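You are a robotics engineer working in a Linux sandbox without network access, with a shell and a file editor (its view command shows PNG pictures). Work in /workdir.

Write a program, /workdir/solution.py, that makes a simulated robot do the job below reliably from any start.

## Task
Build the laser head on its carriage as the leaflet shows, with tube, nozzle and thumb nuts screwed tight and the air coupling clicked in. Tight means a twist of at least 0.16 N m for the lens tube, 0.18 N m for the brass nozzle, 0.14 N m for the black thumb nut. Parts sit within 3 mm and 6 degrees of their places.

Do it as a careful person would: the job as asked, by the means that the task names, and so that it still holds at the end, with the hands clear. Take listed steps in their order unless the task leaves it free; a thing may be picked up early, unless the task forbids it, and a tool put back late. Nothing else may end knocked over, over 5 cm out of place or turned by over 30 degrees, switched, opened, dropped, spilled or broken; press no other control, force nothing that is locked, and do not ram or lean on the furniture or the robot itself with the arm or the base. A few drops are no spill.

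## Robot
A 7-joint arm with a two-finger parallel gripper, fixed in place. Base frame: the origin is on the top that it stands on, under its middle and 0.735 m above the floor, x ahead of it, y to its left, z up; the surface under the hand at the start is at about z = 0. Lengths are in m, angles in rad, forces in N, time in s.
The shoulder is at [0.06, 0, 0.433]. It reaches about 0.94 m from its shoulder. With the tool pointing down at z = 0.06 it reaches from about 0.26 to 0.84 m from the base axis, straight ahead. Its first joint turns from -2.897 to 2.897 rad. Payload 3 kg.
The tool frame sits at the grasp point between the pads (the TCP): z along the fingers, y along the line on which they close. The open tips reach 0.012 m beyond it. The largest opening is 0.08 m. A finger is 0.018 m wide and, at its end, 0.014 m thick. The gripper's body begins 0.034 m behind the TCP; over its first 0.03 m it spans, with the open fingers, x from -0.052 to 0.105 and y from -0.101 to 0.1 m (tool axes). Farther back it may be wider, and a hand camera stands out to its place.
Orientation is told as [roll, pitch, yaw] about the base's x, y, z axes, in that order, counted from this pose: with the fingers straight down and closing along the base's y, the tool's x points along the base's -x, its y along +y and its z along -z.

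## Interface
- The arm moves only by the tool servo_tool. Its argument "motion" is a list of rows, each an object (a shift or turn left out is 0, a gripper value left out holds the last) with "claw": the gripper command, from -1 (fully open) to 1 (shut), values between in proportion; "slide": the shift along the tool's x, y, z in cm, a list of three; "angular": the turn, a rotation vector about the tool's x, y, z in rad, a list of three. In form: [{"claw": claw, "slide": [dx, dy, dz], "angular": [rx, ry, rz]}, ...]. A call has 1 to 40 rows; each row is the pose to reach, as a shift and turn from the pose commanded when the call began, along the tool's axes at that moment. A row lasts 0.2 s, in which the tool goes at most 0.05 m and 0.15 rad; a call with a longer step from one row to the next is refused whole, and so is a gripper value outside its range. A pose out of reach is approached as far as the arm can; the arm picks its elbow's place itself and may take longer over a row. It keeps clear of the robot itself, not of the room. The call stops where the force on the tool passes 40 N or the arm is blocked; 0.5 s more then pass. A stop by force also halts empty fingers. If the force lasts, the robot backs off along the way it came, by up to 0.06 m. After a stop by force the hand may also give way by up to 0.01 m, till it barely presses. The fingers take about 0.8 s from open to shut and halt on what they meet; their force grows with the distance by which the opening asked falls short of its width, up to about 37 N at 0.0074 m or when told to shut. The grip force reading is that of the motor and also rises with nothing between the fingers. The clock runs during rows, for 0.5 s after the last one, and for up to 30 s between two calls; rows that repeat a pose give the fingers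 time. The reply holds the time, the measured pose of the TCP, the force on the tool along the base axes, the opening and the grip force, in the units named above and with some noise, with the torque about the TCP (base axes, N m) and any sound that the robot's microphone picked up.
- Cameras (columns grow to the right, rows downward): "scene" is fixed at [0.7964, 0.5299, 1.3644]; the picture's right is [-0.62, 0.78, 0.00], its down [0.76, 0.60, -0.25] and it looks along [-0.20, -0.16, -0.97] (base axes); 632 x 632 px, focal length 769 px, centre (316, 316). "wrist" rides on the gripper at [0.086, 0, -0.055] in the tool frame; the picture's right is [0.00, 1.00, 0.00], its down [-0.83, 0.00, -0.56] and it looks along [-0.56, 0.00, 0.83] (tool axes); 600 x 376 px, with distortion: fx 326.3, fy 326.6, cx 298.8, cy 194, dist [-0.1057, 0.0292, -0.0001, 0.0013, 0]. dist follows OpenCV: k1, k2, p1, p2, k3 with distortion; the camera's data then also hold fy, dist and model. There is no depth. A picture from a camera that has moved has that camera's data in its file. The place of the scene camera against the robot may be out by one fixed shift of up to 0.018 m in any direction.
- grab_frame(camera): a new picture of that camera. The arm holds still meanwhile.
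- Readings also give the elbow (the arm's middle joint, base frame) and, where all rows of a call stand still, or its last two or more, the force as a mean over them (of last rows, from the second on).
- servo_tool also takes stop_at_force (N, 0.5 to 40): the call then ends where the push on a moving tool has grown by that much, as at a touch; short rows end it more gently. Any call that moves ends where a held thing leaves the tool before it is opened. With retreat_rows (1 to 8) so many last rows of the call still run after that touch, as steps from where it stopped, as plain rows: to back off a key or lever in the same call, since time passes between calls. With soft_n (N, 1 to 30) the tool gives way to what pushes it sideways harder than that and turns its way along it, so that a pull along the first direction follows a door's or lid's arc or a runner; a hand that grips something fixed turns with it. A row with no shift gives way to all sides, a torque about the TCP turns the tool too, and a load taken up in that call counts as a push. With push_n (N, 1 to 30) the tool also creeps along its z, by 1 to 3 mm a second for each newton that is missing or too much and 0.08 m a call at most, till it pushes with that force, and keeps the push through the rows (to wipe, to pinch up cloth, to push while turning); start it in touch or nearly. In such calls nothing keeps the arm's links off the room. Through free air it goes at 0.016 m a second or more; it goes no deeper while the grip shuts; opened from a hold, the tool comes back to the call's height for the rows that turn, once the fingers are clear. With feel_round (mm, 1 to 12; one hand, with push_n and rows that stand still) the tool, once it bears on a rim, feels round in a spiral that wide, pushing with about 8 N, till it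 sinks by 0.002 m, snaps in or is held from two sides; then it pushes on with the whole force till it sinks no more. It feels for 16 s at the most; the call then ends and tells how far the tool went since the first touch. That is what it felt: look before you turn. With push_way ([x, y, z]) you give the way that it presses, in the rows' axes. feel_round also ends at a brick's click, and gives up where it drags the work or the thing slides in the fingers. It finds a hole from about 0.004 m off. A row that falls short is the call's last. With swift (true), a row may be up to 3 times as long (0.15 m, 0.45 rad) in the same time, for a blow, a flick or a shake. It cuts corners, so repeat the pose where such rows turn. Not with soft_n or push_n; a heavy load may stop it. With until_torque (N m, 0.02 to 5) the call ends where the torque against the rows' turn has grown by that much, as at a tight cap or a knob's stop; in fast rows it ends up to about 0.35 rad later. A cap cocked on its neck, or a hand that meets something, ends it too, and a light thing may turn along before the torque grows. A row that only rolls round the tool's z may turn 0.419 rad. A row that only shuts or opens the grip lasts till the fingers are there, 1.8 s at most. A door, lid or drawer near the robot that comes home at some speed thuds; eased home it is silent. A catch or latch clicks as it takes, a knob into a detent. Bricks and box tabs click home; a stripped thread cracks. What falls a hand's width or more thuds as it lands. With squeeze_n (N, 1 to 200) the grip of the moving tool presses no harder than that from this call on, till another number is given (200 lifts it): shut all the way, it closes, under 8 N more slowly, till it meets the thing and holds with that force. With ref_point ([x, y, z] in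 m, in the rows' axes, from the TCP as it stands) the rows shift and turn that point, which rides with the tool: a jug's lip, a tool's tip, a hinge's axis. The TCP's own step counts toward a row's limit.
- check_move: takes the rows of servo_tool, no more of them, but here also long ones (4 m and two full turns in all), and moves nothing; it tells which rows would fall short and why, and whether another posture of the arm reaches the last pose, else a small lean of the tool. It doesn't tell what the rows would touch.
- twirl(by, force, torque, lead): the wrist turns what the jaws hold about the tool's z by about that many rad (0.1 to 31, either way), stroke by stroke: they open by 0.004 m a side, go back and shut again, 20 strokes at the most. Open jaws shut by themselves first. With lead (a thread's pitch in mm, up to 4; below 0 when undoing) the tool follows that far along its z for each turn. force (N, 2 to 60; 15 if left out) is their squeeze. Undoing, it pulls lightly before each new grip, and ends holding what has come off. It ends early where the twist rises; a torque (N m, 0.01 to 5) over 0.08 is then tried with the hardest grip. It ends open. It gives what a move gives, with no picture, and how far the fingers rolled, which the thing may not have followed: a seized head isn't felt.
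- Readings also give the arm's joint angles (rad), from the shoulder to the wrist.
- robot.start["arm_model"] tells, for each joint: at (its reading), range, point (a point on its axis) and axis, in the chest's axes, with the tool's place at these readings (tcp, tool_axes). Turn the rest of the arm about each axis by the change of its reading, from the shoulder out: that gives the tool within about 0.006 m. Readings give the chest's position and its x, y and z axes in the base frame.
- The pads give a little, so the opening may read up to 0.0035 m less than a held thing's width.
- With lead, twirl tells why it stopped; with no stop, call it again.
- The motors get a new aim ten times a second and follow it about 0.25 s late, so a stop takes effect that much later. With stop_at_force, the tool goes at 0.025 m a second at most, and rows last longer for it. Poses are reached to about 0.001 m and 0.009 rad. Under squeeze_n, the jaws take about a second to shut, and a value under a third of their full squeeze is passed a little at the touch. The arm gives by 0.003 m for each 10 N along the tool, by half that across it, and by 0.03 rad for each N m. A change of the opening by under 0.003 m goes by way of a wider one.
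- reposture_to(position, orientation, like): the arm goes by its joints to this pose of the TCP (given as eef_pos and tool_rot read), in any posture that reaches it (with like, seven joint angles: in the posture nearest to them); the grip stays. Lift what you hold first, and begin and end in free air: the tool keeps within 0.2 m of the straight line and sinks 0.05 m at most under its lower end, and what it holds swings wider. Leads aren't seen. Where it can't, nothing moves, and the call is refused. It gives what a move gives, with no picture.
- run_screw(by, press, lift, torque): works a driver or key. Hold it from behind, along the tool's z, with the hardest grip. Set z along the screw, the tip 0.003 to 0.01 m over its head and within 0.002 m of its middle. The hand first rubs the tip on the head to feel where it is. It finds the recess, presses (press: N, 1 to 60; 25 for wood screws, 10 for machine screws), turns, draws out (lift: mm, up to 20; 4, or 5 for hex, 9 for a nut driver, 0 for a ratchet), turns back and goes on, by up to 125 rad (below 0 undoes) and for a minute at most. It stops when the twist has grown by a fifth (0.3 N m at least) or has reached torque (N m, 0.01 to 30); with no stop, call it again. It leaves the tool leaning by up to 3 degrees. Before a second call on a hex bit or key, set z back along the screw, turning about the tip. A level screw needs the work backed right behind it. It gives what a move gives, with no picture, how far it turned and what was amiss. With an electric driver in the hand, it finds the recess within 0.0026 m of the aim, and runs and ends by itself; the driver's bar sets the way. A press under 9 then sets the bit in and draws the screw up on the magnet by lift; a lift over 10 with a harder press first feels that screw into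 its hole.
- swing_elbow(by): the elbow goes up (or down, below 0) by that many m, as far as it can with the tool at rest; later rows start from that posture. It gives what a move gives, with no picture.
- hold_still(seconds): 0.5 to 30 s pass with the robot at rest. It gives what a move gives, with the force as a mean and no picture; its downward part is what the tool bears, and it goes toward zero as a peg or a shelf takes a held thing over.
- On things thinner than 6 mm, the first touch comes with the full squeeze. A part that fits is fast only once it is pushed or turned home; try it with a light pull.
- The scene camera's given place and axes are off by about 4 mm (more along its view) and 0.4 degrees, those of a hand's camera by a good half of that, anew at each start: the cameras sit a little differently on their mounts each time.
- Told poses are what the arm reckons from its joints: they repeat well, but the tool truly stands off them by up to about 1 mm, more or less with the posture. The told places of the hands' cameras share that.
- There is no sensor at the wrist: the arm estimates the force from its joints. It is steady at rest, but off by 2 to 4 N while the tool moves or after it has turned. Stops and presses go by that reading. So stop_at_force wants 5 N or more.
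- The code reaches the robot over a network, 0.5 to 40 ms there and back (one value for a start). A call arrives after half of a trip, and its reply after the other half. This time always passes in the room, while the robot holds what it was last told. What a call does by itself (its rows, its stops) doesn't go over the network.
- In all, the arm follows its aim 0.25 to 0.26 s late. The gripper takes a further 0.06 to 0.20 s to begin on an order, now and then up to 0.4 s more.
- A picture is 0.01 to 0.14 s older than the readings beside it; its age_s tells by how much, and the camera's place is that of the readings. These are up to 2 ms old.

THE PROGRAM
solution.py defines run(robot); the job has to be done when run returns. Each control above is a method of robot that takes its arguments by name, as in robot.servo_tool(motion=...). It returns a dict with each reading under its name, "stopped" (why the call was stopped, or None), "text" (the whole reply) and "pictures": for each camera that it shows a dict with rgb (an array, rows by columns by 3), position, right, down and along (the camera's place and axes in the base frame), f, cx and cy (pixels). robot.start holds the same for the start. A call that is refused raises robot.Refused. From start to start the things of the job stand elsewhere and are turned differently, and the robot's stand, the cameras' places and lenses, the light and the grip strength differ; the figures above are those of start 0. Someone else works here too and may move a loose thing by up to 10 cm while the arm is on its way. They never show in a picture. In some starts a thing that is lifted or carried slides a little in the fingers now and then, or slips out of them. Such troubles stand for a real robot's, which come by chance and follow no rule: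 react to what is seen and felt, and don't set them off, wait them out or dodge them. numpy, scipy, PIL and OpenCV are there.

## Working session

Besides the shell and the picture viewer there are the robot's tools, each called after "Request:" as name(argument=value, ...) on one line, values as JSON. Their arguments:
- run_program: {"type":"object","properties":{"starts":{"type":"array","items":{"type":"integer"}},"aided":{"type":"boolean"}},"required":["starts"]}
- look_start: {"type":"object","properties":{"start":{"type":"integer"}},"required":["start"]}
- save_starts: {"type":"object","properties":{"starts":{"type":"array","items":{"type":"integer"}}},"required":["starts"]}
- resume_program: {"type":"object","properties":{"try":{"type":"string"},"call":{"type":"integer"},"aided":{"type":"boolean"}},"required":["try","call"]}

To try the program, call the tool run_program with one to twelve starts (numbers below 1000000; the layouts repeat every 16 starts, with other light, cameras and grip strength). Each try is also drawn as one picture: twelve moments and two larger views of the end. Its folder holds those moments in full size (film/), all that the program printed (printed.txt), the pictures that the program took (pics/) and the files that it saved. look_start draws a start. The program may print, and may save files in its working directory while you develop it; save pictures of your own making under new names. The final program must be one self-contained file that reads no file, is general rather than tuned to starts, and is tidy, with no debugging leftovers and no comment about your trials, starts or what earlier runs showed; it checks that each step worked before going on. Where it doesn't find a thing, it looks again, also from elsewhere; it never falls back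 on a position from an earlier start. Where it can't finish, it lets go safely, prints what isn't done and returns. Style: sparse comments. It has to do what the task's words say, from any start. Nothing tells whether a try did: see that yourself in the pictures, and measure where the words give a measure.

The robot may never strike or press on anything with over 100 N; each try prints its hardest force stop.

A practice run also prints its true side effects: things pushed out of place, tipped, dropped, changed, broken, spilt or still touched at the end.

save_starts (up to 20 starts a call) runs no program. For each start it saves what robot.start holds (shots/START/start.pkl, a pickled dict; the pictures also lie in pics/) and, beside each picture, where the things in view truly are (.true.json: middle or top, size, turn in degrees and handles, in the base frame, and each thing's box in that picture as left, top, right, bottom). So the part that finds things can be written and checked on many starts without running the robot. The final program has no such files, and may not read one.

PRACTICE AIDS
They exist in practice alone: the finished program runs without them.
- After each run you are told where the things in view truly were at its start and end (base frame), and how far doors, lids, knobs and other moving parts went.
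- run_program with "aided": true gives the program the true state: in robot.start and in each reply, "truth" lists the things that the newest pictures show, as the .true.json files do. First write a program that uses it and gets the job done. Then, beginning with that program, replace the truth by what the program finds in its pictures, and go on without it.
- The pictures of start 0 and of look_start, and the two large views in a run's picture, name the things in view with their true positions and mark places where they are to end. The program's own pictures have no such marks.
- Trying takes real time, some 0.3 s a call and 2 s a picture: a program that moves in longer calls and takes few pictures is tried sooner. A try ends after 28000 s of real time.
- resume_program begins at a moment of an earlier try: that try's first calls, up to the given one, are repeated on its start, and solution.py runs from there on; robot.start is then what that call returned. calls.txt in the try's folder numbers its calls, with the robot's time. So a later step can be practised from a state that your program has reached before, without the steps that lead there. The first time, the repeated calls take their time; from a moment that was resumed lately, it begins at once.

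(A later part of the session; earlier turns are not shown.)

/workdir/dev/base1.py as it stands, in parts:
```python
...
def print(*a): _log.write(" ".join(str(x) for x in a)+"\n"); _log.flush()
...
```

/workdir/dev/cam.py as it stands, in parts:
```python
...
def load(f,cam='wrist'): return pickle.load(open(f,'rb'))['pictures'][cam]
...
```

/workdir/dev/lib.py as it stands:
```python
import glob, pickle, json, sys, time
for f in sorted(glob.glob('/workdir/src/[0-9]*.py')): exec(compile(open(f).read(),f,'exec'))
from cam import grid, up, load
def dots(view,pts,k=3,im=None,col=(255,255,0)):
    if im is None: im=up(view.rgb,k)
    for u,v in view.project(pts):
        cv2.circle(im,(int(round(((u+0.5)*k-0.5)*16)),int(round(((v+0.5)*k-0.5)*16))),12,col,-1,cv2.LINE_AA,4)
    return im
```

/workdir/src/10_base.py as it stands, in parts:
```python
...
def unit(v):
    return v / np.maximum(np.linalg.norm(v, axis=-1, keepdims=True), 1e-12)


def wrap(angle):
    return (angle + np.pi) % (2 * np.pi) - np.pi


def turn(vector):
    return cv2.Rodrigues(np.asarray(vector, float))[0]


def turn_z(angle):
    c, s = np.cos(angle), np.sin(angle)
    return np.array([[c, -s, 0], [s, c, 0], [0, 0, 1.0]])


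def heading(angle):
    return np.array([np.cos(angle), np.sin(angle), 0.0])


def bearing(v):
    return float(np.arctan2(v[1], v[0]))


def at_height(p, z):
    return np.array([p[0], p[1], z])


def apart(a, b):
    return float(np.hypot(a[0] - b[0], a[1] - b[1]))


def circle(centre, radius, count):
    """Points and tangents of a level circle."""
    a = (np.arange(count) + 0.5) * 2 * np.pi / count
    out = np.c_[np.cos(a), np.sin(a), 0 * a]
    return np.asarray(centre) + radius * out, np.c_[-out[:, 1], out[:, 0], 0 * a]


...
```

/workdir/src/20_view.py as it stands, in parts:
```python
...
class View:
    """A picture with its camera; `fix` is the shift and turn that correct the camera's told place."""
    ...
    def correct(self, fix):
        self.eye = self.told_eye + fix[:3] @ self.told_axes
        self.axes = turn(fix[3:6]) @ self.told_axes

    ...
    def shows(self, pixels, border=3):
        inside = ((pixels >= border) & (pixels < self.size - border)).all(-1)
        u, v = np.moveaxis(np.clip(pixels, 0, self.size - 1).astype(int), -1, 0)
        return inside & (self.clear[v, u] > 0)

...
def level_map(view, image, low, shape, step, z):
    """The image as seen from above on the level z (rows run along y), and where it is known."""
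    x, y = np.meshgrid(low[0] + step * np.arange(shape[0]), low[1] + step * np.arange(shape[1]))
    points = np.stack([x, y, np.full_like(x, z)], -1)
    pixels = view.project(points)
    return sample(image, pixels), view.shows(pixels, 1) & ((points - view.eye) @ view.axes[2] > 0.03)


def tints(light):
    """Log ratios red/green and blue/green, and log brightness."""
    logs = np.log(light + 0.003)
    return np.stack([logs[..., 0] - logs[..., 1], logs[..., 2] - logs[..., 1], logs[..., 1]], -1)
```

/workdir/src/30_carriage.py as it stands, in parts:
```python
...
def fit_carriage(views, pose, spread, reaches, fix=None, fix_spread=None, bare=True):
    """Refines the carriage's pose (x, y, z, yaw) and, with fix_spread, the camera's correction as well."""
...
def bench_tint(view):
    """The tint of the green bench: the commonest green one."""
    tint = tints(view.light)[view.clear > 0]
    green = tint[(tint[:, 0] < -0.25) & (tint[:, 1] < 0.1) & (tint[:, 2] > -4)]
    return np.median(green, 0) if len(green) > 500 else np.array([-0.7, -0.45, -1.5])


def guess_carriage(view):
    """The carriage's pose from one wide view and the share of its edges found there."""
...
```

View /workdir/v/a.png

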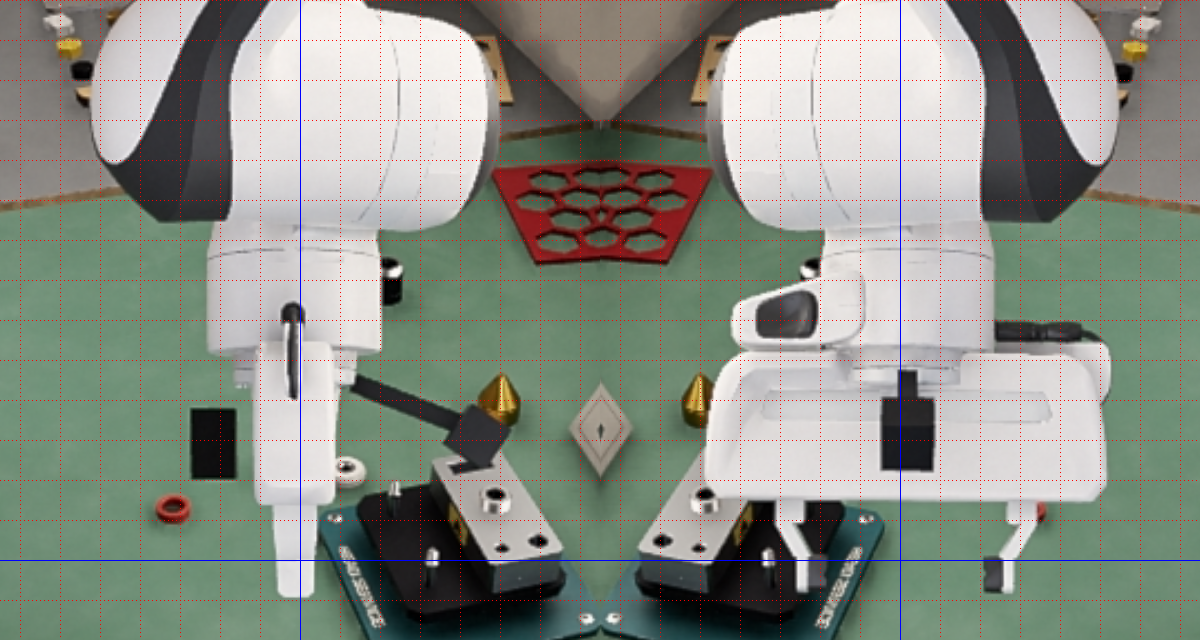

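```bash
cd /workdir; cat > src/50_room.py <<'E'

# ---------------------------------------------------------------- the hand among its obstacles

TOOL_DOWN = np.diag([-1.0, 1.0, -1.0])
TIP = 0.012


class Pose:
    """A place of the TCP; yaw turns the tool about the vertical, tilt then raises its camera side."""

    def __init__(self, p, yaw, tilt=0.0):
        self.p, self.yaw, self.tilt = np.array(p, float), float(yaw), float(tilt)
        self.axes = turn_z(yaw) @ turn((0, tilt, 0)) @ TOOL_DOWN

    def shifted(self, by):
        return Pose(self.p + by, self.yaw, self.tilt)

    def at(self, p):
        return Pose(p, self.yaw, self.tilt)


def box_points(low, high, step):
    """Points on the faces of a box."""
    axes = [np.linspace(a, b, max(2, int(np.ceil((b - a) / step)) + 1)) for a, b in zip(low, high)]
    points = np.stack(np.meshgrid(*axes), -1).reshape(-1, 3)
    return points[(np.isclose(points, low) | np.isclose(points, high)).any(1)]


HAND_BODY = np.vstack([
    box_points((-0.019, -0.101, -0.100), (0.019, 0.101, -0.035), 0.02),
    box_points((-0.052, -0.015, -0.081), (-0.030, 0.015, -0.044), 0.015),
    (0.089, 0, -0.067) + box_points((-0.0125, -0.014, -0.0125), (0.0125, 0.014, 0.0125), 0.014) @ turn((0, 0.6, 0)),
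    circle((0, 0, -0.108), 0.045, 14)[0], circle((0, 0, -0.14), 0.045, 14)[0],
    box_points((-0.02, -0.086, -0.135), (0.03, -0.05, -0.108), 0.03)])
FINGER = np.vstack([box_points((-0.009, 0, -0.006), (0.009, 0.014, TIP), 0.006),
                    box_points((-0.010, 0.010, -0.020), (0.010, 0.021, -0.016), 0.01),
                    box_points((-0.0105, 0.010, -0.034), (0.0105, 0.027, -0.026), 0.01)])


def finger_points(opening):
    one = FINGER + (0, opening / 2, 0)
    return np.vstack([one, one * (1, -1, 1)])


class Box:
    def __init__(self, origin, axes, low, high):
        low, high = np.array(low, float), np.array(high, float)
        self.middle, self.axes, self.half = origin + axes @ (low + high) / 2, axes, (high - low) / 2
        self.radius = float(np.linalg.norm(self.half))

    def distance(self, points):
        d = np.abs((points - self.middle) @ self.axes) - self.half
        return np.linalg.norm(np.maximum(d, 0), axis=-1) + np.minimum(d.max(-1), 0)


class Cylinder:
    def __init__(self, foot, radius, height, axis=UP):
        self.middle, self.axis, self.half = foot + axis * height / 2, axis, np.array([radius, height / 2])
        self.radius = float(np.linalg.norm(self.half))

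    def distance(self, points):
        rel = points - self.middle
        lengthwise = rel @ self.axis
        across = np.linalg.norm(rel - lengthwise[..., None] * self.axis, axis=-1)
        d = np.stack([across, np.abs(lengthwise)], -1) - self.half
        return np.linalg.norm(np.maximum(d, 0), axis=-1) + np.minimum(d.max(-1), 0)


def gap(points, solids):
    """For each set of points (the last axis but one) its least distance from the solids, 0.1 m at most."""
    middle = points.mean(-2)
    reach = np.linalg.norm(points - middle[..., None, :], axis=-1).max(-1)
    least = np.full(points.shape[:-2], 0.1)
    for solid in solids:
        near = solid.distance(middle) - reach < least
        if near.any():
            least[near] = np.minimum(least[near], solid.distance(points[near]).min(-1))
    return least


def carried(poses, points):
    """Points of the tool's frame at each pose."""
    return np.array([pose.p for pose in poses])[:, None] + points @ np.array([pose.axes.T for pose in poses])


LEAFLET_WIDTH, LEAFLET_LENGTH, LEAFLET_LEAN = 0.42, 0.305, 0.49


def greenness(view):
    """How much each pixel looks like the bench, in light or shade."""
    tint = tints(cv2.GaussianBlur(view.light, (0, 0), 1.0)) - bench_tint(view)
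    return (np.clip((0.5 - tint[..., 0]) / 0.2, 0, 1) * np.clip((0.55 - np.abs(tint[..., 1])) / 0.2, 0, 1)
            * np.clip(tint[..., 2] + 3.5, 0, 1)).astype(np.float32)


class Bench:
    """A map of where the bare bench has been seen."""
    LOW, SHAPE, STEP = np.array([-0.3, -1.0]), (350, 500), 0.004

    def __init__(self):
        self.green = np.zeros(self.SHAPE[::-1], np.float32)

    def add(self, view):
        level, known = level_map(view, greenness(view), self.LOW, self.SHAPE, self.STEP, 0.0)
        self.green = np.maximum(self.green, level * known)

    def at(self, points):
        cells = (np.asarray(points)[..., :2] - self.LOW) / self.STEP
        flat = cells.reshape(-1, 2)
        values = ndimage.map_coordinates(self.green, flat.T[::-1], order=1)
        return values.reshape(cells.shape[:-1])

    def find_leaflet(self, origin, axes):
        """The middle of the leaflet's foot behind the carriage, its axes, and how well it shows."""
        row = np.linspace(-0.2, 0.2, 21)
        inside = np.array([[x, y, 0] for x in row for y in (0.006, 0.016)])
        before = np.array([[x, y, 0] for x in row for y in (-0.006, -0.016)])
        beside = np.array([[s * x, y, 0] for s in (-1, 1) for x in (0.222, 0.235) for y in (0.004, 0.012)])
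        feet = np.array([[x, y, 0] for x in np.arange(-0.25, 0.25, 0.008) for y in np.arange(0.09, 0.33, 0.004)])
        feet, best = origin + feet @ axes.T, (-9.0, None, None)
        for yaw in np.radians(np.arange(-16, 17, 2)):
            frame = axes @ turn_z(yaw)
            a, b, c = (self.at(feet[:, None] + z @ frame.T).mean(1) for z in (inside, before, beside))
            score = b - a + 0.25 * c
            if score.max() > best[0]:
                best = (float(score.max()), feet[score.argmax()], frame)
        return best[1], best[2], best[0]

E
cat > src/60_arm.py <<'E'

# ---------------------------------------------------------------- the arm

class Trouble(Exception):
    """A step did not work."""


class Kinematics:
    def __init__(self, start):
        model = start["arm_model"]
        origin, frame = np.array(start["chest position"]), np.array(start["chest axes"]).T
        self.zero, self.limits = np.array(model["at"]), np.array(model["range"])
        self.points = origin + np.array(model["point"]) @ frame.T
        self.axes = unit(np.array(model["axis"]) @ frame.T)
        self.tcp = origin + frame @ np.array(model["tcp"])
        self.tool = Rotation.from_euler("xyz", start["tool_rot"]).as_matrix() @ TOOL_DOWN
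        self.shoulder = self.points[0]

    def forward(self, q):
        """TCP, tool axes, joint points and joint axes for each row of joint angles."""
        frame, shift = np.tile(np.eye(3), (len(q), 1, 1)), np.zeros((len(q), 3))
        points, axes = [], []
        for k in range(7):
            points.append(shift + frame @ self.points[k])
            axes.append(frame @ self.axes[k])
            frame = frame @ Rotation.from_rotvec(np.outer(q[:, k] - self.zero[k], self.axes[k])).as_matrix()
            shift = points[-1] - frame @ self.points[k]
        return shift + frame @ self.tcp, frame @ self.tool, np.stack(points, 1), np.stack(axes, 1)

    def azimuth(self, p):
        return bearing(p - self.shoulder)

    def twist(self, pose):
        """The tool's yaw against the arm's direction, as the last joint has to give it."""
        middle = -self.limits[6].mean()
        return middle + wrap(pose.yaw - self.azimuth(pose.p) - middle)

    def solve(self, poses, slack=0.06):
        """Elbow-up postures for the poses: whether each is in reach, its joint angles and joint points."""
        goal, goal_axes = np.array([pose.p for pose in poses]), np.array([pose.axes for pose in poses])
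        q = np.array([[self.azimuth(pose.p), 0.6, 0, 2.0, 0, 0.6, -self.twist(pose)] for pose in poses])
        low, high = self.limits[:, 0] + slack, self.limits[:, 1] - slack
        low[3] = 0.6
        mobility = np.array([1, 1, 0.15, 1, 1, 1, 1])
        for _ in range(40):
            q = np.clip(q, low, high)
            tcp, tool, points, axes = self.forward(q)
            miss = np.c_[goal - tcp, 0.3 * Rotation.from_matrix(goal_axes @ tool.transpose(0, 2, 1)).as_rotvec()]
            if np.abs(miss).max() < 2e-4:
                break
            slope = np.concatenate([np.cross(axes, tcp[:, None] - points), 0.3 * axes], 2) * mobility[:, None]
            square = slope.transpose(0, 2, 1) @ slope + 1e-4 * np.eye(6)
            step = (slope @ np.linalg.solve(square, miss[..., None]))[..., 0] * mobility
            q = q + step / np.maximum(1, np.abs(step).max(1, keepdims=True) / 0.4)
        return np.abs(miss).max(1) < 8e-4, q, points

    @staticmethod
    def link_gap(points, solids):
        """The distance of the forearm and wrist from the solids and from the bench."""
        elbow, wrist, flange = points[:, 3], points[:, 4], points[:, 6]
        least = np.full(len(points), 0.1)
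        balls = [(wrist, 0.085), (flange, 0.06)] + [(wrist + t * (elbow - wrist), 0.075) for t in (0.25, 0.5, 0.75)]
        for middle, radius in balls:
            least = np.minimum(least, middle[:, 2] - radius)
            for solid in solids:
                least = np.minimum(least, solid.distance(middle) - radius)
        return least


class Arm:
    """Moves the tool and keeps track of the pose that it was last told."""

    def __init__(self, robot):
        self.robot, self.state = robot, robot.start
        self.kin = Kinematics(robot.start)
        self.fix = np.zeros(6)
        self.resync()

    @property
    def tcp(self):
        return np.array(self.state["eef_pos"], float)

    @property
    def axes(self):
        return Rotation.from_euler("xyz", self.state["tool_rot"]).as_matrix() @ TOOL_DOWN

    @property
    def opening(self):
        return float(self.state["opening"])

    @property
    def pose(self):
        """The told pose, without any roll."""
        level = self.aim_axes @ TOOL_DOWN
        yaw = bearing(level[:, 1]) - np.pi / 2
        tilt = float(np.arctan2(-level[2, 0], level[2, 2]))
        return Pose(self.aim, yaw, tilt if abs(tilt) > 0.03 else 0.0)

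    def resync(self):
        self.aim, self.aim_axes, self.agreed = self.tcp, self.axes, 1

    def call(self, name, **arguments):
        self.state = getattr(self.robot, name)(**arguments)
        return self.state

    def rows(self, poses):
        return [{"slide": ((pose.p - self.aim) @ self.aim_axes * 100).tolist(),
                 "angular": Rotation.from_matrix(self.aim_axes.T @ pose.axes).as_rotvec().tolist()} for pose in poses]

    def follow(self, poses, opening=None, free=True, **options):
        """Runs through the poses, one to a row; True if it got to the last."""
        while poses:
            turned = np.cumsum([abs(wrap(b.yaw - a.yaw)) for a, b in zip([self.pose] + poses, poses[:40])])
            count = max(1, int((turned < 2.8).sum()))
            rows, end, poses = self.rows(poses[:count]), poses[count - 1], poses[count:]
            if opening is not None:
                rows[0]["claw"] = float(np.clip(1 - opening / 0.04, -1, 1))
            reply = self.call("servo_tool", motion=rows, **options)
            if reply["stopped"] or "out of reach" in reply["text"] or np.linalg.norm(self.tcp - end.p) > 0.008:
                self.resync()
                return False
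            self.aim, self.aim_axes = end.p.copy(), end.axes
            if free:
                # The joints stick, so the measured poses tell the told one only on average.
                self.agreed = min(self.agreed + 1, 5)
                lean = Rotation.from_matrix(self.axes @ self.aim_axes.T).as_rotvec()
                self.aim = self.aim + (self.tcp - self.aim) / self.agreed
                self.aim_axes = turn(lean / self.agreed) @ self.aim_axes
        return True

    def steps(self, a, b, pace=0.04, swing=False):
        """Poses from a to b, on a straight line or swinging round the shoulder."""
        kin = self.kin
        round_by = wrap(kin.azimuth(b.p) - kin.azimuth(a.p))
        yaw_by = kin.twist(b) - kin.twist(a) + round_by if swing else wrap(b.yaw - a.yaw)
        radii = [apart(pose.p, kin.shoulder) for pose in (a, b)]
        length = np.linalg.norm(b.p - a.p)
        if swing:
            length = np.linalg.norm([max(radii) * round_by, radii[1] - radii[0], b.p[2] - a.p[2]])
        count = int(np.ceil(max(length / pace, np.hypot(yaw_by, b.tilt - a.tilt) / 0.125, 1)))
        shares = np.arange(1, count + 1) / count
        if count > 2:
            shares = np.r_[0.4 / count, shares[:-1], 1 - 0.35 / count, 1]
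        poses = []
        for t in shares:
            p = a.p + t * (b.p - a.p)
            if swing:
                out = (radii[0] + t * (radii[1] - radii[0])) * heading(kin.azimuth(a.p) + t * round_by)
                p = at_height(kin.shoulder + out, p[2])
            poses.append(Pose(p, a.yaw + t * yaw_by, a.tilt + t * (b.tilt - a.tilt)))
        return poses

    def move(self, goal, pace=0.03, **options):
        return self.follow(self.steps(self.pose, goal, pace), **options)

    def feel(self, goal, force=6.0):
        """Goes slowly toward the goal; True if it touched something on the way."""
        return not self.move(goal, 0.005, free=False, stop_at_force=force)

    def jaws(self, opening, **options):
        self.call("servo_tool", motion=[{"claw": float(np.clip(1 - opening / 0.04, -1, 1))}], **options)

    def in_reach(self, poses):
        return "fall short" not in self.robot.check_move(motion=self.rows(poses))["text"]

    def look(self):
        picture = self.robot.grab_frame(camera="wrist")["pictures"]["wrist"]
        return View(picture, self.fix, (self.tcp, self.axes, self.opening))

E
cat > dev/t1.py <<'E'
import sys; sys.path.insert(0,'/workdir/dev')
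from lib import *
car=pickle.load(open('dev/car.pkl','rb'))
for s,pose in car.items():
    st=pickle.load(open(f'shots/{s}/start.pkl','rb')); t=time.time()
    b=Bench(); b.add(View(st['pictures']['scene'])); foot,fr,sc=b.find_leaflet(pose[:3]*[1,1,0],turn_z(pose[3]))
    T=[t for q in car if q%16==s%16 for c in ('scene','wrist') for t in json.load(open(f'shots/{q}/pics/000_{c}.true.json'))['things'] if t['name']=='leaflet']
    e=''
    if T: e=f"{((foot+fr[:,1]*0.0965-T[0]['centre'])@fr)[:2].round(3)} {np.degrees(wrap(bearing(fr[:,0])-np.radians(T[0]['yaw']))):.0f}"
    print(s,round(sc,2),e,end=' | ')
k=Kinematics(st); t=time.time()
P=[Pose([r+0.06,0,0.015],0,0) for r in np.arange(0.1,0.9,0.01)]
ok,q,pts=k.solve(P); print(); print(np.arange(0.1,0.9,0.01)[ok][[0,-1]],time.time()-t)
P=[Pose([r+0.06,0,0.018],np.pi,0.7) for r in np.arange(0.1,0.9,0.005)]
ok,q,pts=k.solve(P); print(np.arange(0.1,0.9,0.005)[ok][[0,-1]],q[ok][-1])
P=[Pose([r+0.06,0,0.018],np.pi,-0.6) for r in np.arange(0.05,0.9,0.005)]
ok,q,pts=k.solve(P); print(np.arange(0.05,0.9,0.005)[ok][[0,-1]],q[ok][0],len(HAND_BODY),len(FINGER))
E
python3 dev/t1.py
```

```text
0 1.13  | 1 1.18 [ 0.006 -0.002] 1 | 2 1.24 [-0.   -0.02] 0 | 3 1.03 [-0.003 -0.009] -1 | 4 1.22 [0.001 0.005] 1 | 5 1.24 [-0.004 -0.008] 1 | 6 1.23 [ 0.001 -0.006] 1 | 7 1.24  | 8 1.24  | 9 1.24 [ 0.012 -0.014] -0 | 10 1.22 [ 0.001 -0.007] -0 | 11 1.18 [ 0.    -0.024] -1 | 12 1.23 [ 0.015 -0.012] -0 | 13 1.2  | 14 1.08 [-0.008 -0.003] 1 | 15 0.98 [-0.013 -0.008] -0 | 16 1.12  | 17 1.22 [ 0.003 -0.006] 1 | 18 0.78 [-0.005 -0.007] 0 | 19 1.2 [-0.006  0.005] -1 | 20 1.14 [-0.009  0.001] -1 | 21 1.01 [ 0.007 -0.021] 1 | 22 1.23 [ 0.002 -0.013] 1 | 23 1.22  | 24 1.18  | 25 1.23 [0.012 0.001] -0 | 26 1.14 [ 0.013 -0.004] -0 | 27 1.11 [-0.009 -0.01 ]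 -0 | 28 0.97 [-0.009 -0.004] -0 | 29 1.2  | 30 1.0 [0.001 0.003] 0 | 31 1.1 [-0.005 -0.002] 1 | 42 1.21 [0.001 0.   ] -0 | 43 1.2 [0.003 0.002] 0 | 46 1.0 [0.    0.002] 0 | 47 1.22 [-0.001 -0.009] 1 | 
[0.26 0.77] 0.02193427085876465
[0.675 0.845] [ 5.19960877e-04  1.66560309e+00 -8.20842131e-04  6.54507789e-01
 -1.96502426e-03  1.21702936e-01 -3.13972920e+00]
[0.085 0.645] [ 1.36535121e-03  7.74332717e-01 -2.08751448e-04  2.97305854e+00
 -7.17649400e-05 -5.57778303e-03 -3.14152203e+00] 256 110
```

```bash
cd /workdir; cat > src/70_cell.py <<'E'

# ---------------------------------------------------------------- finding the way round the bench

CAMERA_AT, CAMERA_WAY = np.array([0.086, 0, -0.055]), np.array([-0.56, 0, 0.83])
CAMERA_SPREAD = (0.003, 0.003, 0.004, 0.004, 0.004, 0.004)
ROBOT_STAND = Box(np.zeros(3), np.eye(3), (-0.25, -0.132, 0.069), (0.151, 0.212, 0.101))
ROBOT_TRUNK = [Cylinder(np.array([0.06, 0, 0.1]), 0.07, 0.4), Cylinder(np.array([0.02, 0.04, 0]), 0.11, 0.07)]


class Cell:
    """The robot at its bench: what stands where, and how to get about."""

    def __init__(self, robot):
        self.robot, self.arm, self.bench = robot, Arm(robot), Bench()
        self.origin, self.frame = None, None
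        self.leaflet, self.fixtures, self.parts, self.fitted = [], [], [], []
        self.load = np.zeros((0, 3))

    def spot(self, xy, z):
        return self.origin + self.frame @ (xy[0], xy[1], z)

    def solids(self, without=None):
        solids = [ROBOT_STAND] + ROBOT_TRUNK + self.leaflet + self.fixtures + self.fitted
        return solids + [part.solid() for part in self.parts if part is not without]

    def room(self, poses, opening, without=None, load=None):
        """For each pose the least distance of the hand and its load from the things around."""
        solids = self.solids(without)
        low = np.vstack([finger_points(opening), self.load if load is None else load])
        body = carried(poses, HAND_BODY)
        return np.minimum(np.minimum(gap(body, solids), body[..., 2].min(1)), gap(carried(poses, low), solids))

    def reachable(self, poses, slack=0.06):
        ok, _, points = self.arm.kin.solve(poses, slack)
        return ok & (self.arm.kin.link_gap(points, self.leaflet) > 0.004)

    def route(self, goal, opening, pace):
        """The lowest clear way from here to the goal."""
        arm, start = self.arm, self.arm.pose
        wanted = min(0.016, self.room([start, goal], opening).min() - 0.001)
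        hub = arm.kin.shoulder + 0.5 * heading(arm.kin.azimuth(self.spot((0, -0.12), 0)))
        best = (-1.0, None)
        for by_hub in (False, True):
            for height in (0.0, 0.085, 0.11, 0.14, 0.18, 0.24, 0.33):
                stops = [pose.at(at_height(pose.p, max(pose.p[2], height))) for pose in (start, goal)]
                if by_hub:
                    turns = [arm.kin.twist(pose) + arm.kin.azimuth(hub) for pose in stops]
                    stops[1:1] = [Pose(at_height(hub, max(height, 0.1)), yaw) for yaw in turns]
                poses, stops = [], [start] + stops + [goal]
                for a, b in zip(stops, stops[1:]):
                    if np.linalg.norm(a.p - b.p) + abs(wrap(a.yaw - b.yaw)) + abs(a.tilt - b.tilt) > 1e-5:
                        poses += arm.steps(a, b, pace, swing=True) + [b]
                poses = poses or [goal]
                between = [a.at((a.p + b.p) / 2) for a, b in zip(poses, poses[1:])]
                room = self.room(poses + between, opening).min()
                if room > best[0] and self.reachable(poses, 0.0).all():
                    best = (room, poses)
                    if room >= wanted:
                        return poses
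        if best[0] < min(wanted, 0.004):
            raise Trouble("there is no clear way")
        return best[1]

    def travel(self, goal, opening=None, pace=0.04):
        """Goes to the goal through free air; True if it arrived."""
        arm = self.arm
        width = max(arm.opening, opening or 0)
        for _ in range(2):
            if arm.follow(self.route(goal, width, pace), opening):
                if abs(arm.state["joint angles"][2]) > 0.45 and self.room([goal], width)[0] > 0.02:
                    arm.call("swing_elbow", by=0.2)
                return True
            if arm.state["stopped"]:
                break
        return False

    def in_sight(self, eye, points, without=None):
        line = points[:, None] + np.linspace(0.08, 1, 30)[:, None] * (eye - points)[:, None]
        return gap(line, self.solids(without)) > 0

    def outlook(self, point, distance, without=None, avoid=(), tilts=(0.0, 0.3, -0.3, 0.55)):
        """A near pose from which the hand's camera sees the point, from another side than the avoided eyes."""
        arm, options = self.arm, []
        for tilt in tilts:
            for yaw in arm.kin.azimuth(point) + np.radians(np.arange(-105, 200, 15)):
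                axes = Pose(point, yaw, tilt).axes
                for far, aside in ((1.0, 0.0), (1.3, 0.0), (1.3, 0.25)):
                    eye = point - far * distance * axes @ unit(CAMERA_WAY + (-aside, 0, -aside * 0.6))
                    pose = Pose(eye - axes @ CAMERA_AT, yaw, tilt)
                    cost = 0.25 * abs(arm.kin.twist(pose) - arm.kin.twist(arm.pose)) + 2 * abs(tilt)
                    cost += 3 * (far - 1) + 2 * aside
                    cost += sum(20 * max(0, unit(eye - point) @ unit(other - point) - 0.8) for other in avoid)
                    options.append((cost, pose, eye))
        options.sort(key=lambda option: option[0])
        for chunk in (options[:40], options[40:]):
            poses = [option[1] for option in chunk]
            good = self.reachable(poses, 0.1) & (self.room(poses, 0.08) > 0.015)
            for _, pose, eye in (option for option, ok in zip(chunk, good) if ok):
                if pose.p[2] > 0.06 and self.in_sight(eye, point[None] + 0.004 * UP, without)[0]:
                    return pose
        return None

    def overview(self):
        return View(self.robot.grab_frame(camera="scene")["pictures"]["scene"], self.scene_fix)

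    def find_carriage(self):
        """Finds the carriage roughly; the arm gives way and looks itself if the fixed camera does not show it."""
        arm, scene = self.arm, View(self.robot.start["pictures"]["scene"])
        pose, share = guess_carriage(scene)
        self.bench.add(scene)
        for azimuth in (0.0, 0.8, -0.8, 1.4, -1.4):
            if share > 0.6:
                break
            high = arm.pose.at(at_height(arm.tcp, max(0.4, arm.tcp[2])))
            goal = Pose(at_height(arm.kin.shoulder + 0.33 * heading(azimuth), 0.42), azimuth, 0.1)
            arm.follow(arm.steps(arm.pose, high) + arm.steps(high, goal, swing=True))
            scene = View(self.robot.grab_frame(camera="scene")["pictures"]["scene"])
            self.bench.add(scene)
            pose, share = max((guess_carriage(scene), guess_carriage(arm.look()), (pose, share)), key=lambda g: g[1])
        if share < 0.5:
            raise Trouble("the carriage was not found")
        self.set_carriage(pose * (1, 1, 0, 1))
        return scene

    def set_carriage(self, pose):
        self.origin, self.frame = pose[:3], turn_z(pose[3])
        boxes = [((-0.085, -0.08, 0), (0.085, 0.08, 0.009)), ((-0.064, -0.056, 0), (0.064, 0.058, 0.034)),
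                 ((-0.058, 0, 0), (0.058, 0.052, 0.06)), ((0.171, 0.073, 0), (0.269, 0.119, 0.016))]
        self.fixtures = [Box(self.origin, self.frame, low, high) for low, high in boxes]
        self.fixtures += [Cylinder(self.spot(BOSS, 0), 0.011, 0.068)]
        self.fixtures += [Cylinder(self.spot(stud, 0), 0.004, STUD_TOP) for stud in STUDS]
        foot, frame, score = self.bench.find_leaflet(at_height(self.origin, 0), self.frame)
        half = LEAFLET_WIDTH / 2 + (0.008 if score > 0.7 else 0.15)
        self.leaflet = [Box(foot, frame @ turn((-LEAFLET_LEAN, 0, 0)), (-half, 0, -0.01), (half, 0.1, LEAFLET_LENGTH)),
                        Box(foot, frame, (-2, 0.19, 0), (2, 1, 1.5))]

    def calibrate(self, scene):
        """Measures the carriage from all round, and with it the errors of both cameras."""
        arm, views = self.arm, []
        rough = np.r_[self.origin, bearing(self.frame[:, 0])]
        pose, middle = rough, self.spot((0, 0), 0.035)
        twists = np.radians([-90, 0, 90, 180])
        for twist in twists[::1 if arm.kin.twist(arm.pose) < np.pi / 4 else -1]:
            yaw = arm.kin.azimuth(middle) + twist
            axes = Pose(middle, yaw).axes
            distance = 0.2 if views else 0.25
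            if not self.travel(Pose(middle - axes @ (distance * CAMERA_WAY + CAMERA_AT), yaw), 0.08):
                raise Trouble("the hand did not get over the carriage")
            views.append(arm.look())
            if len(views) == 1:
                starts = [rough + (x, y, 0, 0) for x in np.arange(-2, 3) * 0.009 for y in np.arange(-2, 3) * 0.009]
                fits = [fit_carriage(views, s, (0.01, 0.01, 0.004, 0.03), (8, 5, 3, 2)) for s in starts]
                pose = max(fits, key=lambda fit: fit[1][0])[0] * (1, 1, 0, 1)
                middle = at_height(pose, 0.035)
            x, shares = fit_carriage(views, pose * (1, 1, 0, 1), (0.01, 0.01, 0.0001, 0.03), (12, 8, 6, 4, 3, 2, 2),
                                     arm.fix, CAMERA_SPREAD)
            pose, arm.fix = x[:4], x[4:]
        if min(shares) < 0.5:
            raise Trouble("the carriage was not seen clearly")
        seen, _ = fit_carriage([scene], rough, (0.01, 0.01, 0.008, 0.02), (4, 3, 2, 2))
        self.scene_fix = np.r_[scene.told_axes @ (pose[:3] - seen[:3]), 0, 0, 0]
        scene.correct(self.scene_fix)
        self.bench = Bench()
        for view in views + [scene]:
            self.bench.add(view)
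        self.set_carriage(pose)
        return views

E
cat > dev/dbg.py <<'E'

import pickle as _pk, time as _tm
_log=open("log.txt","w")
def log(*a): _log.write(" ".join(str(x) for x in a)+"\n"); _log.flush()
np.set_printoptions(precision=4,suppress=True,linewidth=200)
class Tap:
    """Records pictures and calls."""
    def __init__(s,r):
        s.r=r; s.start=r.start; s.Refused=r.Refused; s.n=0; s.last=r.start; s.tag=''; s.truth=r.start.get('truth')
    def __getattr__(s,name):
        f=getattr(s.r,name)
        def g(**kw):
            r=f(**kw); s.n+=1
            if r.get('truth') is not None: s.truth=r['truth']
            if name=='grab_frame':
                pic=r['pictures'][kw['camera']]
                _pk.dump(dict(pic=pic,cam=kw['camera'],truth=r.get('truth'),tag=s.tag,state={k:v for k,v in s.last.items() if k not in('pictures','truth')}),open(f'g{s.n:04d}.pkl','wb'))
                log(f'  #{s.n} picture',kw['camera'],s.tag)
            elif name!='check_move':
                s.last=r; l=r
                extra=[x[:120] for x in l['text'].split('\n') if not x.startswith(('time','eef_pos','tool_rot','force','ft_torque','opening','grasp_force','joint','elbow','chest','mean'))]
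                log(f'  #{s.n}',name[:5],len(kw.get('motion',[])),{k:v for k,v in kw.items() if k!='motion'} or '',l['time'],l['eef_pos'],l['tool_rot'],'F',l['force'],'o',l['opening'],l['grasp_force'],extra or '')
            else: log(f'  #{s.n} check',r['text'][:200])
            return r
        return g
E
cat > dev/collect.py <<'E'
class P0:
    def __init__(s,t): s.t=t; s.c=np.array(t['centre'])
    def solid(s): return Cylinder(at_height(s.c,0),max(s.t['size'][:2])/2,s.t['foot_top_z'][1])
def run(robot):
    robot=Tap(robot); c=Cell(robot)
    sc=c.find_carriage(); robot.tag='cal'; c.calibrate(sc)
    _pk.dump(dict(fix=c.arm.fix,scene_fix=c.scene_fix,origin=c.origin,frame=c.frame,leaflet=[(b.middle,b.axes,b.half) for b in c.leaflet]),open('cal.pkl','wb'))
    log('cal',c.origin,np.degrees(bearing(c.frame[:,0])),c.arm.fix,c.scene_fix)
    c.parts=[P0(t) for t in robot.start['truth'] if t['name'] not in('leaflet','drilled block')]
    robot.tag='scene'; c.overview()
    for xy in ((0.25,0.0),(0.1,-0.2),(-0.25,-0.1)):
        g=c.outlook(c.spot(xy,0),0.36,tilts=(0.3,0.0,-0.3))
        if g is None: log('no outlook'); continue
        robot.tag='wide'; c.travel(g); c.arm.look()
    for p in sorted(c.parts,key=lambda p:c.arm.kin.azimuth(p.c)):
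        g=c.outlook(p.c,0.16,without=p)
        if g is None: log('no outlook',p.t); continue
        robot.tag='near '+p.t['name']; c.travel(g); c.arm.look()
E
cat > dev/build.sh <<'E'
#!/bin/bash
# build.sh [extra files]: concatenates src into solution.py
cd /workdir; cat src/[0-9]*.py "$@" > solution.py; python3 -m py_compile solution.py && wc -l solution.py
E
chmod +x dev/build.sh; dev/build.sh dev/dbg.py dev/collect.py
```

```text
837 solution.py
```

Request:
run_program(starts=[10,12], aided=true)

```text
start 10: the program ran to its end; ended at 64 s after 44 calls; force stops 0; side effects: none; picture: runs/010_start10/film.png
truly, at the start (base frame, m): blue mirror slide middle [0.481, 0.682, 0.018], turned 21.0 degrees; red dot pointer middle [0.292, 0.372, 0.017], turned 68.0 degrees; mounted lens middle [0.271, 0.74, 0.008], turned -120.0 degrees; red seal ring middle [0.133, 0.735, 0.004], turned -91.0 degrees; steel spacer middle [0.214, 0.127, 0.005], turned 100.0 degrees; white guide wheel middle [0.219, 0.324, 0.006], turned 7.0 degrees; steel spacer middle [0.075, 0.397, 0.005], turned -129.0 degrees; white guide wheel middle [0.08, 0.492, 0.006], turned 177.0 degrees; air coupling middle [0.212, 0.52, 0.015], turned -168.0 degrees; lens tube middle [0.186, 0.558, 0.018], turned 59.0 degrees; brass nozzle middle [0.421, 0.588, 0.021], turned -179.0 degrees; black thumb nut middle [0.222, 0.437, 0.007], turned 138.0 degrees; black thumb nut middle [0.285, 0.236, 0.007], turned -174.0 degrees; leaflet middle [0.57, 0.421, 0.133], turned -94.0 degrees; drilled block middle [0.41, 0.31, 0.008], turned -90.0 degrees
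truly, at the end (base frame, m): blue mirror slide middle [0.481, 0.682, 0.018], turned 21.0 degrees; red dot pointer middle [0.292, 0.372, 0.017], turned 68.0 degrees; mounted lens middle [0.271, 0.74, 0.008], turned -120.0 degrees; red seal ring middle [0.133, 0.735, 0.004], turned -91.0 degrees; white guide wheel middle [0.219, 0.324, 0.006], turned 7.0 degrees; steel spacer middle [0.075, 0.397, 0.005], turned -129.0 degrees; white guide wheel middle [0.08, 0.492, 0.006], turned 177.0 degrees; air coupling middle [0.212, 0.52, 0.015], turned -168.0 degrees; lens tube middle [0.186, 0.558, 0.018], turned 59.0 degrees; brass nozzle middle [0.421, 0.588, 0.021], turned -179.0 degrees; black thumb nut middle [0.222, 0.437, 0.007], turned 138.0 degrees; black thumb nut middle [0.285, 0.236, 0.007], turned -174.0 degrees; drilled block middle [0.41, 0.31, 0.008], turned -90.0 degrees

start 12: the program ran to its end; ended at 60 s after 42 calls; force stops 0; side effects: none; picture: runs/010_start12/film.png
truly, at the start (base frame, m): blue mirror slide middle [0.677, 0.273, 0.018], turned -9.0 degrees; red dot pointer middle [0.401, 0.072, 0.017], turned 113.0 degrees; mounted lens middle [0.592, 0.161, 0.008], turned -19.0 degrees; red seal ring middle [0.721, 0.131, 0.004], turned -68.0 degrees; steel spacer middle [0.576, 0.243, 0.005], turned -168.0 degrees; white guide wheel middle [0.164, 0.054, 0.006], turned 85.0 degrees; steel spacer middle [0.563, 0.29, 0.005], turned 179.0 degrees; white guide wheel middle [0.398, 0.291, 0.006], turned 72.0 degrees; air coupling middle [0.249, 0.195, 0.015], turned 87.0 degrees; lens tube middle [0.462, 0.066, 0.018], turned 100.0 degrees; brass nozzle middle [0.364, 0.206, 0.021], turned 102.0 degrees; black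 thumb nut middle [0.204, 0.253, 0.007], turned -6.0 degrees; black thumb nut middle [0.366, 0.133, 0.007], turned -17.0 degrees; leaflet middle [0.477, -0.091, 0.133], turned 174.0 degrees
truly, at the end (base frame, m): blue mirror slide middle [0.677, 0.273, 0.018], turned -9.0 degrees; red dot pointer middle [0.401, 0.072, 0.017], turned 113.0 degrees; mounted lens middle [0.592, 0.161, 0.008], turned -19.0 degrees; red seal ring middle [0.721, 0.131, 0.004], turned -68.0 degrees; steel spacer middle [0.576, 0.243, 0.005], turned -168.0 degrees; white guide wheel middle [0.164, 0.054, 0.006], turned 85.0 degrees; steel spacer middle [0.563, 0.29, 0.005], turned 179.0 degrees; white guide wheel middle [0.398, 0.291, 0.006], turned 72.0 degrees; air coupling middle [0.249, 0.195, 0.015], turned 87.0 degrees; lens tube middle [0.462, 0.066, 0.018], turned 100.0 degrees; brass nozzle middle [0.364, 0.206, 0.021], turned 102.0 degrees; black thumb nut middle [0.204, 0.253, 0.007], turned -6.0 degrees; black thumb nut middle [0.366, 0.133, 0.007], turned -17.0 degrees; drilled block middle [0.26, 0.09, 0.008], turned 180.0 degrees; leaflet middle [0.477, -0.091, 0.133], turned 174.0 degrees
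```

```bash
cd /workdir; ls runs; grep -hv "#" runs/0*_start1[02]/log.txt; grep -h "\['" runs/0*_start1[02]/log.txt | cut -c1-250; stat -c '%y %n' runs/0*_start1[02]/{log.txt,cal.pkl}
```

```text
002_start1
003_start4
004_start4
005_start4
006_start4
007_start4
009_start14
010_start10
010_start12
cal [ 0.3143  0.5295 -0.    ] -90.59896387460715 [ 0.0019 -0.0019 -0.0009 -0.0002  0.0058 -0.0057] [ 0.     -0.0062 -0.0037  0.      0.      0.    ]
cal [0.4789 0.1856 0.    ] -179.64819437583242 [-0.0012 -0.0018  0.0018  0.0028 -0.0032  0.002 ] [-0.0072 -0.0083 -0.0087  0.      0.      0.    ]
no outlook {'name': 'white guide wheel', 'centre': [0.164, 0.054, 0.006], 'size': [0.03, 0.03, 0.011], 'yaw': 85.0, 'tilt': 0, 'foot_top_z': [0.0, 0.011]}
  #6 swing 0 {'by': 0.2} 13.6 [0.3395, 0.5177, 0.1465] [0.002, -0.001, 2.691] F [-6.7, -0.6, 1.5] o 0.0799 0.1 ['out of reach, approached as far as the arm can: row 1']
  #9 swing 0 {'by': 0.2} 18.6 [0.3272, 0.5514, 0.1464] [-0.002, -0.002, -2.023] F [-5.0, 0.6, 2.1] o 0.0799 0.2 ['out of reach, approached as far as the arm can: row 1']
  #15 swing 0 {'by': 0.2} 26.0 [0.1273, 0.5459, 0.2435] [-0.004, -0.002, -1.698] F [-3.8, -1.1, 2.4] o 0.0799 0.0 ['out of reach, approached as far as the arm can: row 1']
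  #6 swing 0 {'by': 0.2} 13.4 [0.4894, 0.1621, 0.1461] [0.002, 0.0, 1.99] F [0.5, -0.8, 3.0] o 0.0799 0.0 ['out of reach, approached as far as the arm can: row 1']
  #12 swing 0 {'by': 0.2} 21.5 [0.3072, 0.2692, 0.2437] [0.0, 0.003, -2.309] F [0.4, -0.8, 2.6] o 0.0799 0.1 ['out of reach, approached as far as the arm can: row 1']
  #15 swing 0 {'by': 0.2} 25.4 [0.4516, 0.4734, 0.244] [-0.004, 0.0, -2.266] F [1.3, -0.2, 2.5] o 0.0799 0.2 ['out of reach, approached as far as the arm can: row 1']
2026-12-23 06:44:41.924131191 +0000 runs/010_start10/log.txt
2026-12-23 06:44:38.673382484 +0000 runs/010_start12/log.txt
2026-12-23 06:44:07.386669584 +0000 runs/010_start10/cal.pkl
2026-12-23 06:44:06.096151891 +0000 runs/010_start12/cal.pkl
```

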